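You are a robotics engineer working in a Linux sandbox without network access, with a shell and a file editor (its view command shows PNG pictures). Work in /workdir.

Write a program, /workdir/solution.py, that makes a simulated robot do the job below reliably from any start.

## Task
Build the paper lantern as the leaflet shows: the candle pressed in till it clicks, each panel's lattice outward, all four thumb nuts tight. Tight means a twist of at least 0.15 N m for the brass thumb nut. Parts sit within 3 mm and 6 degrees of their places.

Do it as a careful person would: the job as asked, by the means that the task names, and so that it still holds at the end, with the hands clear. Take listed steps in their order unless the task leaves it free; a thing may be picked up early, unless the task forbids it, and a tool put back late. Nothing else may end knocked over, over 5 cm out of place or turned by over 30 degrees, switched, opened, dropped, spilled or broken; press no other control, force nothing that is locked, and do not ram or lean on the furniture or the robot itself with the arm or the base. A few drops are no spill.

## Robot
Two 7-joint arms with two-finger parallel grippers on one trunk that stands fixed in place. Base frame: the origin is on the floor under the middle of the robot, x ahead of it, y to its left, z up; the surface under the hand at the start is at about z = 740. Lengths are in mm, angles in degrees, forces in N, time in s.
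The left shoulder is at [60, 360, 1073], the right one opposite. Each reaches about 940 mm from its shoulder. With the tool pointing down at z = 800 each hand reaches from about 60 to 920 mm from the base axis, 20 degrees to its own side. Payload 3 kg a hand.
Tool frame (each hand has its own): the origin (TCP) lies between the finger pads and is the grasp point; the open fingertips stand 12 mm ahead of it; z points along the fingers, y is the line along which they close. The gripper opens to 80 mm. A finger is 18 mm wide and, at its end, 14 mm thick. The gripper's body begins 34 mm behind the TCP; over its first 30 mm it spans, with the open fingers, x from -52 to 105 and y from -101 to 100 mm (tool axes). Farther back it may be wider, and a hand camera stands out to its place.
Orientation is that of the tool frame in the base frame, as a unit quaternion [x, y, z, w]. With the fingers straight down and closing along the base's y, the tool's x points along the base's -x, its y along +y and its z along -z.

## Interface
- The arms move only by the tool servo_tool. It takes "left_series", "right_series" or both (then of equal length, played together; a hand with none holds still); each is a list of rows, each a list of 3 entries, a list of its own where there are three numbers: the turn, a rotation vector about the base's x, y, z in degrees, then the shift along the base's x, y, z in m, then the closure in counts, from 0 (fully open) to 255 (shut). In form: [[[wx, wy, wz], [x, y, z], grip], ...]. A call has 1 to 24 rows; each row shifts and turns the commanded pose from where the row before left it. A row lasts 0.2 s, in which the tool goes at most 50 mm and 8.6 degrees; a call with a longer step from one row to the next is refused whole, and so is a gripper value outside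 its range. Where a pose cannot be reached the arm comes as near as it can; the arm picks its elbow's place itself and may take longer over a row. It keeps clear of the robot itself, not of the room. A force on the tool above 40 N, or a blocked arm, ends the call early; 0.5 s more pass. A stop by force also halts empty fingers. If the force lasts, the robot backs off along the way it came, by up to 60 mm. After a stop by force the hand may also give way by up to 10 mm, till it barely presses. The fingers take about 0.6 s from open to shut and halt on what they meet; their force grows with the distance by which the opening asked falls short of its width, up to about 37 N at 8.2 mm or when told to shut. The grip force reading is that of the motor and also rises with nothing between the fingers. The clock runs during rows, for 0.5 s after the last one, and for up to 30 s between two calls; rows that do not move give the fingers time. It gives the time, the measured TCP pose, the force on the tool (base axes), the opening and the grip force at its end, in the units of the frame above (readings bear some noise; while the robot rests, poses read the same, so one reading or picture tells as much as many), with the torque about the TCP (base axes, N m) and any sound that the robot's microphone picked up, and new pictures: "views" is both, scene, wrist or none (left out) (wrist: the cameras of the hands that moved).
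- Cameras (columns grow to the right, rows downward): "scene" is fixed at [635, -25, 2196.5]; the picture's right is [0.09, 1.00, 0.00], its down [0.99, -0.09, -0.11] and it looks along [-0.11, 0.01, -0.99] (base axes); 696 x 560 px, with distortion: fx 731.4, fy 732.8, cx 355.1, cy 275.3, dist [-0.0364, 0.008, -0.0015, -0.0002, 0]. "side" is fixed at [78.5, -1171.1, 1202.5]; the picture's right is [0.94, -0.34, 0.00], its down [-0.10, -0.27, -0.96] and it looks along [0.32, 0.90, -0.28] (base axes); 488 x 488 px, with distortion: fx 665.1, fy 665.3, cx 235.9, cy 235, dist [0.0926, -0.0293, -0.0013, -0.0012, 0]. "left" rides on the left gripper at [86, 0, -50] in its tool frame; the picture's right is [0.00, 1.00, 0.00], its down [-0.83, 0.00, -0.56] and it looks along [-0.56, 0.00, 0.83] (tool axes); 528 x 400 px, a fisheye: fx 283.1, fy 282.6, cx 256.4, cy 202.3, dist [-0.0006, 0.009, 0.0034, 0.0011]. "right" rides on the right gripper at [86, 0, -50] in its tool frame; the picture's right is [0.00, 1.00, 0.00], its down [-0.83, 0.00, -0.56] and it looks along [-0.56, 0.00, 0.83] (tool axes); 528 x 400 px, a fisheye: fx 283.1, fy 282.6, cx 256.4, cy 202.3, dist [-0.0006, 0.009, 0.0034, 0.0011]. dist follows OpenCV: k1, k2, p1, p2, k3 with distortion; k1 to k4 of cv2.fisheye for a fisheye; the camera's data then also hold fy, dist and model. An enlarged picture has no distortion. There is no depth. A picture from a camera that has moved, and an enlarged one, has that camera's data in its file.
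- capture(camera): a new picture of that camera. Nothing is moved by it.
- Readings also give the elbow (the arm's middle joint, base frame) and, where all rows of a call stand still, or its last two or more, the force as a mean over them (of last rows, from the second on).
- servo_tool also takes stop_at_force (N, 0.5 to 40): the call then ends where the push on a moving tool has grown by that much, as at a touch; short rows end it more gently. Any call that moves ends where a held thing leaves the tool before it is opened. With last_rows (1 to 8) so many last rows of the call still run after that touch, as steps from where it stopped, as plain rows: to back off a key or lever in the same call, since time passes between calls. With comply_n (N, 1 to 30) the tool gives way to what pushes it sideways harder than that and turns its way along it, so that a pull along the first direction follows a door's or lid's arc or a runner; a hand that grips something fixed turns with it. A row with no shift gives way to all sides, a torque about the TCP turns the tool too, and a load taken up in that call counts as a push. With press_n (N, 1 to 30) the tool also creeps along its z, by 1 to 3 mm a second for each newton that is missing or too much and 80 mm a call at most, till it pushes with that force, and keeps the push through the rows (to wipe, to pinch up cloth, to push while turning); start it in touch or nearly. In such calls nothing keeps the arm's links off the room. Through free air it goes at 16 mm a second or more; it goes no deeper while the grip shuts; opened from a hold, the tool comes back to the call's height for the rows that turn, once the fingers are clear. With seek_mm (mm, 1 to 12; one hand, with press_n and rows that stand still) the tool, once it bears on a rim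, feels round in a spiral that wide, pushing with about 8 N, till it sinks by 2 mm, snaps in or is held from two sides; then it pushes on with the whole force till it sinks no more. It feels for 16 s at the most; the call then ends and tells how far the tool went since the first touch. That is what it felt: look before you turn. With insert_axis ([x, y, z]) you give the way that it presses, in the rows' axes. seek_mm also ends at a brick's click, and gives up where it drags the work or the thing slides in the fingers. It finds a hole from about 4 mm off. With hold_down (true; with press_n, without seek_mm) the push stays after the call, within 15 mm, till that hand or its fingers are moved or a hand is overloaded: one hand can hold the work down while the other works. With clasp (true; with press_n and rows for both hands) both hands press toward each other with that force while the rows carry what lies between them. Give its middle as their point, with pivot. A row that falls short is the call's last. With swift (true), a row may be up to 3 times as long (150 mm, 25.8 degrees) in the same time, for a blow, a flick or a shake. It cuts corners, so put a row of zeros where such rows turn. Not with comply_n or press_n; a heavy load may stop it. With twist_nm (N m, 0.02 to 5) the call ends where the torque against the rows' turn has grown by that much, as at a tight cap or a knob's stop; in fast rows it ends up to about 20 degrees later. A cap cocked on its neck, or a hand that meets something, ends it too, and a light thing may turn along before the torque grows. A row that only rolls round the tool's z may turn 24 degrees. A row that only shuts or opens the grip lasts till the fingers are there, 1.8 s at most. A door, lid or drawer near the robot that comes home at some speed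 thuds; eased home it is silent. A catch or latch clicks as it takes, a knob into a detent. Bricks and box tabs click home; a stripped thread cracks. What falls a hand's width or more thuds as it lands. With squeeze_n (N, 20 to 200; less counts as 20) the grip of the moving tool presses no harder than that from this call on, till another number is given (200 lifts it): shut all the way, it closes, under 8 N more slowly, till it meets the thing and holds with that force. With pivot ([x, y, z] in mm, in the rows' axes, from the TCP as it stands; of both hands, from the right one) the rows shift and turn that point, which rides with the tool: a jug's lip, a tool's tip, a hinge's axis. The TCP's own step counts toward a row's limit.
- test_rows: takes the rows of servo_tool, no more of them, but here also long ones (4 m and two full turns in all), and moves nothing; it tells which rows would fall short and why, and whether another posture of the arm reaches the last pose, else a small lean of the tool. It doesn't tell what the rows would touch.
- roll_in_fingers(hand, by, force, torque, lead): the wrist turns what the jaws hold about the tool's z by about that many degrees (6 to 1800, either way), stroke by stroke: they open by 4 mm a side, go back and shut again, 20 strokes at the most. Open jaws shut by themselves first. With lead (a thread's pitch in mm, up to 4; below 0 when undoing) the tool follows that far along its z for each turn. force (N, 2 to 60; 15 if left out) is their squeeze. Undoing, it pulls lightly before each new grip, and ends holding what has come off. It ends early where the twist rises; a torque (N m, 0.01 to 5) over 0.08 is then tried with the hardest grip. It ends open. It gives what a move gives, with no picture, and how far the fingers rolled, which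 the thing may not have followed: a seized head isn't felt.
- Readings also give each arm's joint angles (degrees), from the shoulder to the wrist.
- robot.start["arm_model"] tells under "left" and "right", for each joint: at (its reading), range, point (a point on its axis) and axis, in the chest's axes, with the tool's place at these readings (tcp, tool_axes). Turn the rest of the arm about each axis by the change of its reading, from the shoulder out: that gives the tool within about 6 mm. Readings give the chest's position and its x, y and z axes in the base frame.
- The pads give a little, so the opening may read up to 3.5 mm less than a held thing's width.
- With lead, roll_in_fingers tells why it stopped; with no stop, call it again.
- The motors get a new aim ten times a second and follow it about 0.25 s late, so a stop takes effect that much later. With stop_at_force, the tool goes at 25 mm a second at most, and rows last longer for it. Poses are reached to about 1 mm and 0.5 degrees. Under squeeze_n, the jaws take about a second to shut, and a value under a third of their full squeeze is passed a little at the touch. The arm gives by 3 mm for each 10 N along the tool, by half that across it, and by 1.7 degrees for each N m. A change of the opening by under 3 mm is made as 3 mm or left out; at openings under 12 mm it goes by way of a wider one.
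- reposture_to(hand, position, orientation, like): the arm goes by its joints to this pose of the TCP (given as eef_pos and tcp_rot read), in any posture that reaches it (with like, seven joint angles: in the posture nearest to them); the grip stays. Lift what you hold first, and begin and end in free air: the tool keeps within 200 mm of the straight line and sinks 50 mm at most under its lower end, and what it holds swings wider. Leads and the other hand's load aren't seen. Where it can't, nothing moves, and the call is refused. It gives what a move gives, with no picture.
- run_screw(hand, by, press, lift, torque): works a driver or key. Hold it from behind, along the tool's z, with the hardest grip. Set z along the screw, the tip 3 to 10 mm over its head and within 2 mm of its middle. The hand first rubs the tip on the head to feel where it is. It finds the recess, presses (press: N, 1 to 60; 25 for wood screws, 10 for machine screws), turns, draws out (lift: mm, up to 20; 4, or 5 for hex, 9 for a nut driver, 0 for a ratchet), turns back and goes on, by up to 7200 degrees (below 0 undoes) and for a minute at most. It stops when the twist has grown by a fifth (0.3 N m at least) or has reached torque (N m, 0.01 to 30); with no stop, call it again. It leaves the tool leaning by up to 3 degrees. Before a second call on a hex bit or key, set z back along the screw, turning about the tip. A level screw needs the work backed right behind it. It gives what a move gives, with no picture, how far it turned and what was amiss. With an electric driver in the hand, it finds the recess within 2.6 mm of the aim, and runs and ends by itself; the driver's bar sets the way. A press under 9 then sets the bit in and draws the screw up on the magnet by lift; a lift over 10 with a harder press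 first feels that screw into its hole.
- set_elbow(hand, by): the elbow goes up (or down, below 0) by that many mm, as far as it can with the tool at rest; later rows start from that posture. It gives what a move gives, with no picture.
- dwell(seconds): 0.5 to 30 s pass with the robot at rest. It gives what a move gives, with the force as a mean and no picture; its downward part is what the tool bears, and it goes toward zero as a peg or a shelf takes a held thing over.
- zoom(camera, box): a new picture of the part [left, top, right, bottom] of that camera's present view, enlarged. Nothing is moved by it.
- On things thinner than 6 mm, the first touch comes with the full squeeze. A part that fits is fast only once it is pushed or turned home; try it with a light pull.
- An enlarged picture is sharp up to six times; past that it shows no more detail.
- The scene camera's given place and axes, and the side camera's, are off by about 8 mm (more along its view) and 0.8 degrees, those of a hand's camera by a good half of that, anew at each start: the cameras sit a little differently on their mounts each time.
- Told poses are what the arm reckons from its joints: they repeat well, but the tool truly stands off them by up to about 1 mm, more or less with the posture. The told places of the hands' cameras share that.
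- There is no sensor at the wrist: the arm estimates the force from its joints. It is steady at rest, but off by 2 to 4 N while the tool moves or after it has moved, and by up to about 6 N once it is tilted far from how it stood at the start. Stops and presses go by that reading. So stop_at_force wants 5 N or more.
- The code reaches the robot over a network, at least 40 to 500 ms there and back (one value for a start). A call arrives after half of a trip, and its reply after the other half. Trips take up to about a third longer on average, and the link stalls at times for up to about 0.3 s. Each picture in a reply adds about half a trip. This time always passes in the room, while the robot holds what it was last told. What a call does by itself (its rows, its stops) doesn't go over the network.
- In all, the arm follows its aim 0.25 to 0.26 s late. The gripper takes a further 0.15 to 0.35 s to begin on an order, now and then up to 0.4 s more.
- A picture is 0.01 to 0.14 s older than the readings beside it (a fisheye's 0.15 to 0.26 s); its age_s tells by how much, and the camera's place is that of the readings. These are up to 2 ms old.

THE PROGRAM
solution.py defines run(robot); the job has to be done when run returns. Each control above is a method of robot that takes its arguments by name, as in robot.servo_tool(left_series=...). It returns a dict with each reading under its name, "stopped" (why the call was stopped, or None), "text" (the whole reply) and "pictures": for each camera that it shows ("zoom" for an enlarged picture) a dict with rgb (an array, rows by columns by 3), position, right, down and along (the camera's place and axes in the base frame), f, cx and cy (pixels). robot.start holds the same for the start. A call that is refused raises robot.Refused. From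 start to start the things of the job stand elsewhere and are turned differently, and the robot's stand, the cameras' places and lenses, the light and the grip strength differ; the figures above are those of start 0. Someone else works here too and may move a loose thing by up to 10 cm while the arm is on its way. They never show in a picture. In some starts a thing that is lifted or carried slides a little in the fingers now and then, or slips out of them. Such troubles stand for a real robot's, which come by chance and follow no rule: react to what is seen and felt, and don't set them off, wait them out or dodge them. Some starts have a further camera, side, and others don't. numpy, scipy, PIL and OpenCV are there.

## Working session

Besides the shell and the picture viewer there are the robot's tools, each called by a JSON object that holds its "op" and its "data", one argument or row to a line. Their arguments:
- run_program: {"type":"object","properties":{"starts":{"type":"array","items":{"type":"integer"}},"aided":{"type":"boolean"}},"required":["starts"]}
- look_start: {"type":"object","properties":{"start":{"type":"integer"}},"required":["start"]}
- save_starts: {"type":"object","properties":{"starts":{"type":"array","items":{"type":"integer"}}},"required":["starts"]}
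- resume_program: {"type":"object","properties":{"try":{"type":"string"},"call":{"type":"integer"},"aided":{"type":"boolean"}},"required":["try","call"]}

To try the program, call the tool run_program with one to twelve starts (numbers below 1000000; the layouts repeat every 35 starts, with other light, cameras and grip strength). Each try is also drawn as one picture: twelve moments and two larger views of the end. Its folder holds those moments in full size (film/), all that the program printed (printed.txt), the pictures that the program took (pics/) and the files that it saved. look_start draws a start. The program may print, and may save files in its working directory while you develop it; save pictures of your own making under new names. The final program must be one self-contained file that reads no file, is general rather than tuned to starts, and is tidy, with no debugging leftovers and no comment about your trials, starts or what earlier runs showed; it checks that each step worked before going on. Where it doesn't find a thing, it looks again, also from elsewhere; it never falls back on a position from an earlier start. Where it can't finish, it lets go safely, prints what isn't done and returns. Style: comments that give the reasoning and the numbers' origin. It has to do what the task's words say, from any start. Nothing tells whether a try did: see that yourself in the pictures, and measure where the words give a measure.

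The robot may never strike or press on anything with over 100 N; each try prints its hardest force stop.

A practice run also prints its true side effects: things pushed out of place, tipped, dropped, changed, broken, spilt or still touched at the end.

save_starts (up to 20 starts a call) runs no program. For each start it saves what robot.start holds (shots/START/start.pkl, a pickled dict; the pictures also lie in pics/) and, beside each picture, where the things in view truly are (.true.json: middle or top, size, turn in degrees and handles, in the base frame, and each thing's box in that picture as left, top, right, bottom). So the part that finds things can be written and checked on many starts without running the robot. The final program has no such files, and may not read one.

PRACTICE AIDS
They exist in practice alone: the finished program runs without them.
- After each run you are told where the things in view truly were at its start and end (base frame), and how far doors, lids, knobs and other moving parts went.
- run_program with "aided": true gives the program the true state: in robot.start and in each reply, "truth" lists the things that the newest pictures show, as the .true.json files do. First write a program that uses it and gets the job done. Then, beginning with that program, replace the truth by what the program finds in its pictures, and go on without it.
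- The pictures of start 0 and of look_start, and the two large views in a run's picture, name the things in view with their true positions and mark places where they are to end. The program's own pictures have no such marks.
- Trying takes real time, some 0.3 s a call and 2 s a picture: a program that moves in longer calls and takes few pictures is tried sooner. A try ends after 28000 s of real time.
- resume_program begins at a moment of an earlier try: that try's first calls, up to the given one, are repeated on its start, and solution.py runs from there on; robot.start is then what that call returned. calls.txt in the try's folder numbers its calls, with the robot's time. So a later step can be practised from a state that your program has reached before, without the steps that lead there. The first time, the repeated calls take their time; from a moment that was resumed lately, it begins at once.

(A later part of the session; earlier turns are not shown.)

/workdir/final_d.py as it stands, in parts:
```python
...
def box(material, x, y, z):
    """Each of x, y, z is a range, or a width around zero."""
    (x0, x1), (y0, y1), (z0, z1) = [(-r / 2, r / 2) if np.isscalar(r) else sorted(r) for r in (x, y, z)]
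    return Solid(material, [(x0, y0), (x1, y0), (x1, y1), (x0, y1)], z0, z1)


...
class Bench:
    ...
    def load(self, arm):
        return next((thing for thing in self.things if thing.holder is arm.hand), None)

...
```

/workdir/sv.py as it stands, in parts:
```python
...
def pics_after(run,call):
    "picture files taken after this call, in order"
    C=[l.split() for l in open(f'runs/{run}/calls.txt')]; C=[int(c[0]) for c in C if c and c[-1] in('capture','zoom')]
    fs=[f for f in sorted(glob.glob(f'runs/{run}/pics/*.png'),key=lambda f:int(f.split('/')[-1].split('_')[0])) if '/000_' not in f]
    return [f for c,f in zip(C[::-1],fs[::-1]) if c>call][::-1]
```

```bash
cd /workdir && cmp solution.py final_d.py && cmp solution.py runs/082_start193/solution.py && echo same_as_tested; cat > t_201.py <<'E'
from sv import *
import cv2
# views late in the run that face the side with the recovered panel
mid=np.array([473,-20,834.]); out=np.array([np.cos(np.radians(37)),np.sin(np.radians(37)),0]); C=[]
fs=pics_after('082_start201',300)
for f in fs:
    j=json.load(open(f[:-4]+'.json')); o=np.array(j['position']); a=np.array(j['along']); d=mid-o; r=np.linalg.norm(d)
    C.append((int(f.split('/')[-1].split('_')[0]),f,round(-d@out/r,2),round(d@a/r,2),round(r)))
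good=[c for c in C if c[2]>0.15 and c[3]>0.75]
print(len(fs),[c[0] for c in C][-1]); print(*[(c[0],c[1][-9:-4],*map(float,c[2:])) for c in good],sep='\n')
E
python3 t_201.py 2>&1 | tail -50; awk '$1>280' runs/082_start201/calls.txt | awk '{c=substr($4,1,1); if(c=="z")c="Z"; if($4=="roll_in_fingers")c="R"; if(c=="t")printf "\n%s %ss ",$1,$2; printf "%s",c}'; ls runs/082_start201/film
```

```text
same_as_tested
106 988
(349, '_zoom', 0.57, 0.97, 374.0)
(350, '_zoom', 0.57, 0.97, 374.0)
(361, '_zoom', 0.32, 0.88, 358.0)
(362, '_zoom', 0.32, 0.88, 358.0)
(364, '_zoom', 0.19, 0.88, 268.0)
(367, '_zoom', 0.2, 0.88, 245.0)
(372, '_zoom', 0.34, 0.87, 354.0)
(373, '_zoom', 0.34, 0.87, 354.0)
(389, '_left', 0.32, 0.78, 614.0)
(391, '_left', 0.48, 0.83, 623.0)
(397, '_zoom', 0.37, 0.82, 699.0)
(412, '_left', 0.38, 0.81, 575.0)
(414, '_left', 0.54, 0.83, 579.0)
(418, '_zoom', 0.39, 0.81, 546.0)
(420, '_zoom', 0.51, 0.82, 547.0)
(437, '_left', 0.23, 0.99, 379.0)
(439, '_left', 0.37, 0.85, 342.0)
(444, '_zoom', 0.22, 1.0, 349.0)
(446, '_zoom', 0.32, 0.82, 322.0)
(462, '_zoom', 0.42, 0.9, 305.0)
(463, '_zoom', 0.42, 0.9, 305.0)
(477, '_zoom', 0.18, 0.82, 410.0)
(487, '_zoom', 0.26, 0.94, 323.0)
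(488, '_zoom', 0.26, 0.94, 323.0)
(505, '_zoom', 0.66, 0.79, 324.0)
(511, '_zoom', 0.41, 0.93, 356.0)
(512, '_zoom', 0.41, 0.93, 356.0)
(573, '_left', 0.8, 0.87, 656.0)
(579, '_zoom', 0.8, 0.87, 629.0)
sssZZsZsssZssssssZs
300 559.5s tssZsssssZZssssssZZsZZsZssZssssZZssssssZZsssscscscsZsZsZsssssssssscscscsZsZsZssssssssssssscscscsZsZsZsrsssssssssscsZZsZsssssssssssZ
431 853.5s tssZsssssZZsZssZsssssZs
454 888.6s tssZsssssZZsZssZsssssZssr
479 935.1s tssZsssssZZsZssZssssssssssZs
507 977.9s tssZsZsssssscscscsZsZsZ
530 1023.5s tssZssZsssZsZsssssssssZs
554 1077.4s tssZssssZssZsZssssssRZssssssRZssssRZsssssssssssssssssssssssssssZsssssssssssssssssssssssssZ
644 1321.7s tssZssssZssZsZssRZssssRZsssssRZsssssssssssssssssssssssssZ
701 1528.6s tssZssssZssZsZssRZsssRZsssRZsssssssssssssssssssssssssZ
755 1738.2s tssZssssZssssss
770 1764.5s tssZssssZssZsZsssRZsssRZsssRZssssssssssssssssssssssssZsssssssssssssssssssssssZsssssssssssssssssssssssssZssssssssssssssssssssssssRZssssssssssssssssssssssssssZs00_0s.png
01_52s.png
02_119s.png
03_196s.png
04_276s.png
05_444s.png
06_622s.png
07_917s.png
08_1077s.png
09_1398s.png
10_1700s.png
11_2090s.png
```

View /workdir/runs/082_start201/film.png

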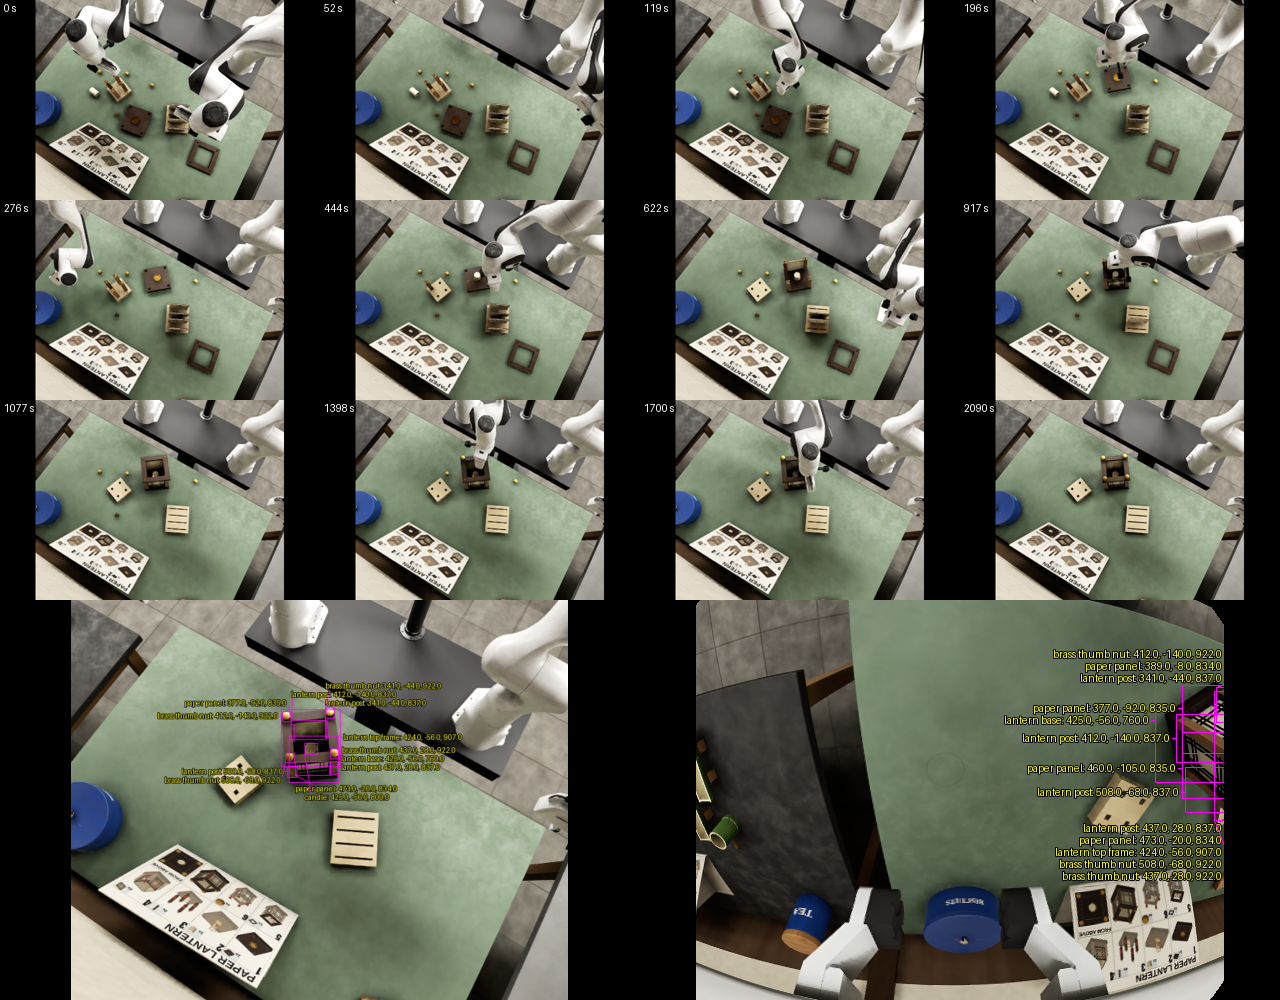

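View /workdir/runs/082_start192/film.png

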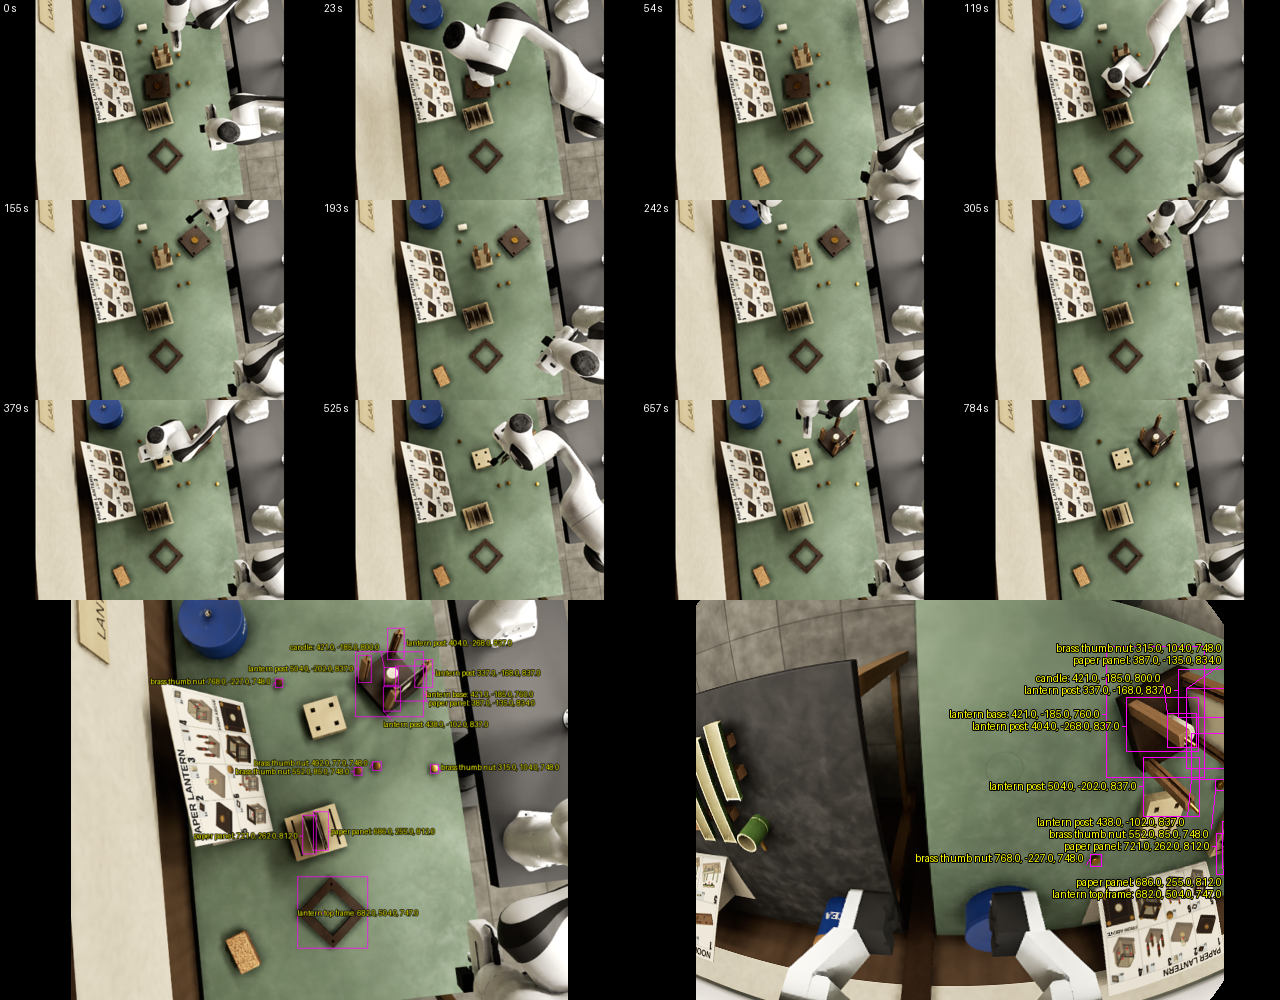

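```bash
cd /workdir; cmp solution.py final_d.py && echo same; ls runs/082_start201/film; ls runs/082_start201/pics | grep png | tail -30; tail -40 runs/082_start201/printed.txt
```

```text
same
00_0s.png
01_52s.png
02_119s.png
03_196s.png
04_276s.png
05_444s.png
06_622s.png
07_917s.png
08_1077s.png
09_1398s.png
10_1700s.png
11_2090s.png
702_zoom.png
707_zoom.png
710_zoom.png
712_zoom.png
716_zoom.png
723_zoom.png
731_zoom.png
757_zoom.png
761_zoom.png
766_zoom.png
769_zoom.png
771_zoom.png
776_zoom.png
781_zoom.png
787_zoom.png
813_zoom.png
817_zoom.png
822_zoom.png
832_zoom.png
837_zoom.png
840_zoom.png
842_zoom.png
848_zoom.png
854_zoom.png
859_zoom.png
884_zoom.png
908_zoom.png
935_zoom.png
961_zoom.png
988_zoom.png
Setback: the candle has been moved
Setback: the panel has slipped from the fingers
Setback: the left arm was stopped on its way: stopped in row 5 (left hand): the held thing left the tool; the commanded pose is now the measured one
The lantern is built.
```

View /workdir/runs/082_start201/pics/573_left.png

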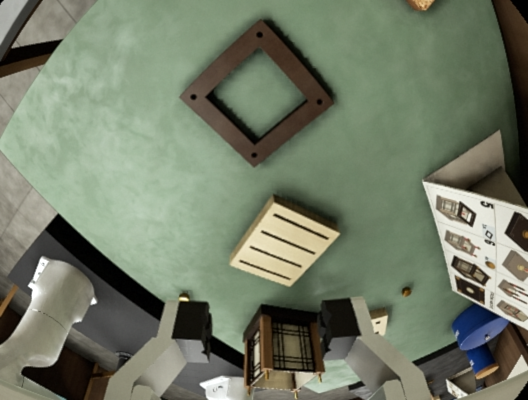

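View /workdir/runs/082_start201/pics/579_zoom.png

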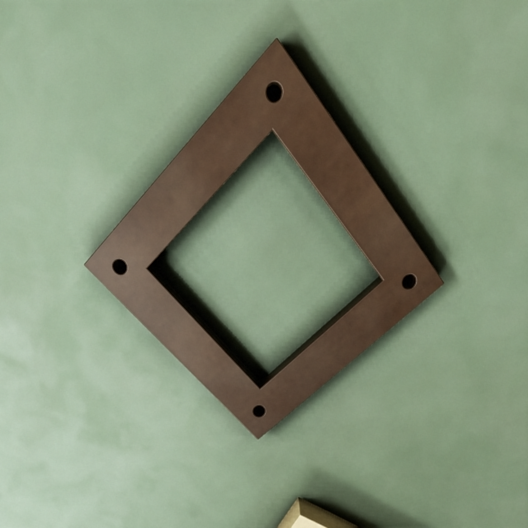

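```bash
cd /workdir; ls runs/082_start201; cat runs/082_start201/pics/573_left.json; echo; python3 - <<'E'
import json,cv2,numpy as np
from PIL import Image
d=json.load(open('runs/082_start201/pics/573_left.json'))
im=Image.open('runs/082_start201/pics/573_left.png').convert('RGB')
s=8;box=(225,285,345,400)
c=np.array(im.crop(box).resize(((box[2]-box[0])*s,(box[3]-box[1])*s),Image.LANCZOS))
try:
    R=np.array([d['right'],d['down'],d['along']]);p=np.array(d['position'])
    K=np.array([[d.get('f',d.get('fx')),0,d['cx']],[0,d.get('fy',d.get('f')),d['cy']],[0,0,1.]])
    for z in (760,780,800,820,840):
        q=(R@(np.array([473,-20,z])-p)).reshape(1,1,3)
        u,_=cv2.fisheye.projectPoints(q,np.zeros(3),np.zeros(3),K,np.array(d['dist'],float))
        u=u.ravel();print(z,u)
        cv2.circle(c,(int((u[0]-box[0])*s),int((u[1]-box[1])*s)),6,(255,0,0),2)
except Exception as e: print('err',e)
Image.fromarray(c).save('chk201_side.png')
E
grep -ril "panel" runs/082_start201 --include=*.txt --include=*.json | head
```

```text
calls.txt
film
film.png
pics
printed.txt
solution.py
{"position": [735.2, 503.1, 1130.7], "right": [0.8342, -0.5514, 0.0017], "down": [-0.4561, -0.6884, 0.5641], "along": [-0.3099, -0.4713, -0.8258], "f": 283.1, "cx": 256.4, "cy": 202.3, "fy": 282.6, "dist": [-0.0006, 0.009, 0.0034, 0.0011], "model": "fisheye", "age_s": 0.245}
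760 [285.4642801  315.94102173]
780 [286.03208307 322.93266021]
800 [286.6092039  330.14181059]
820 [287.19494097 337.56962075]
840 [287.78848963 345.2163107 ]
runs/082_start201/printed.txt
```

View /workdir/chk201_side.png

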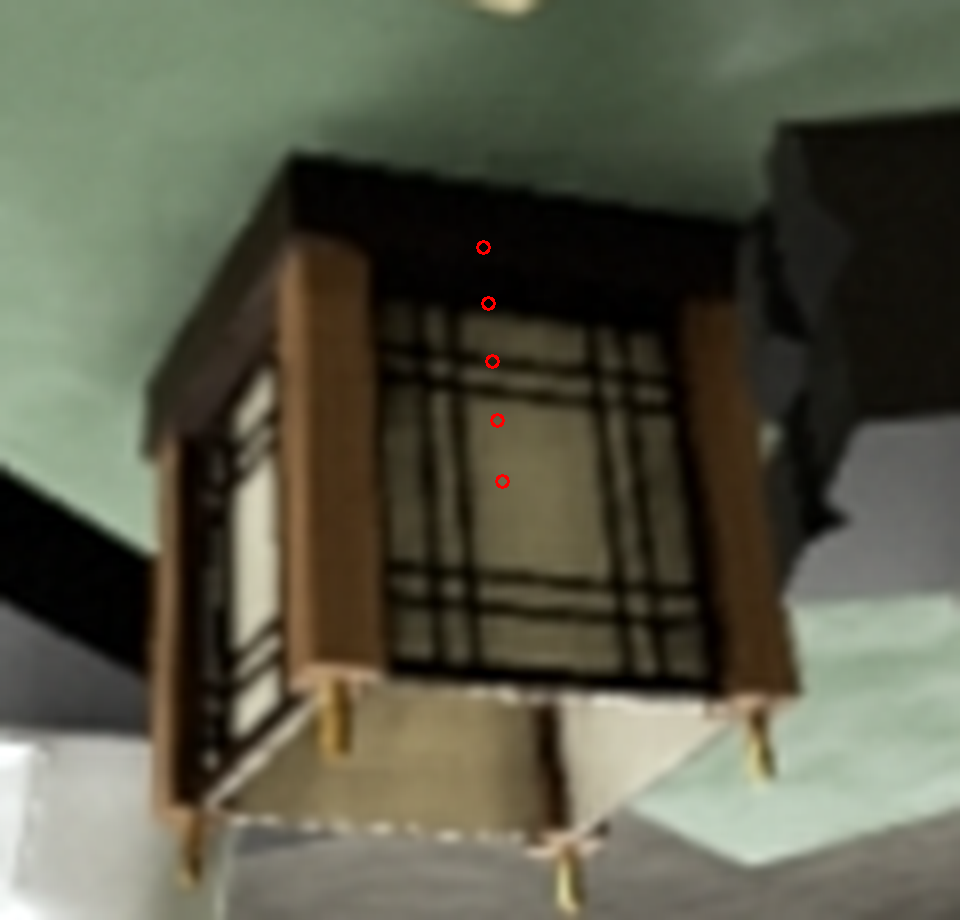

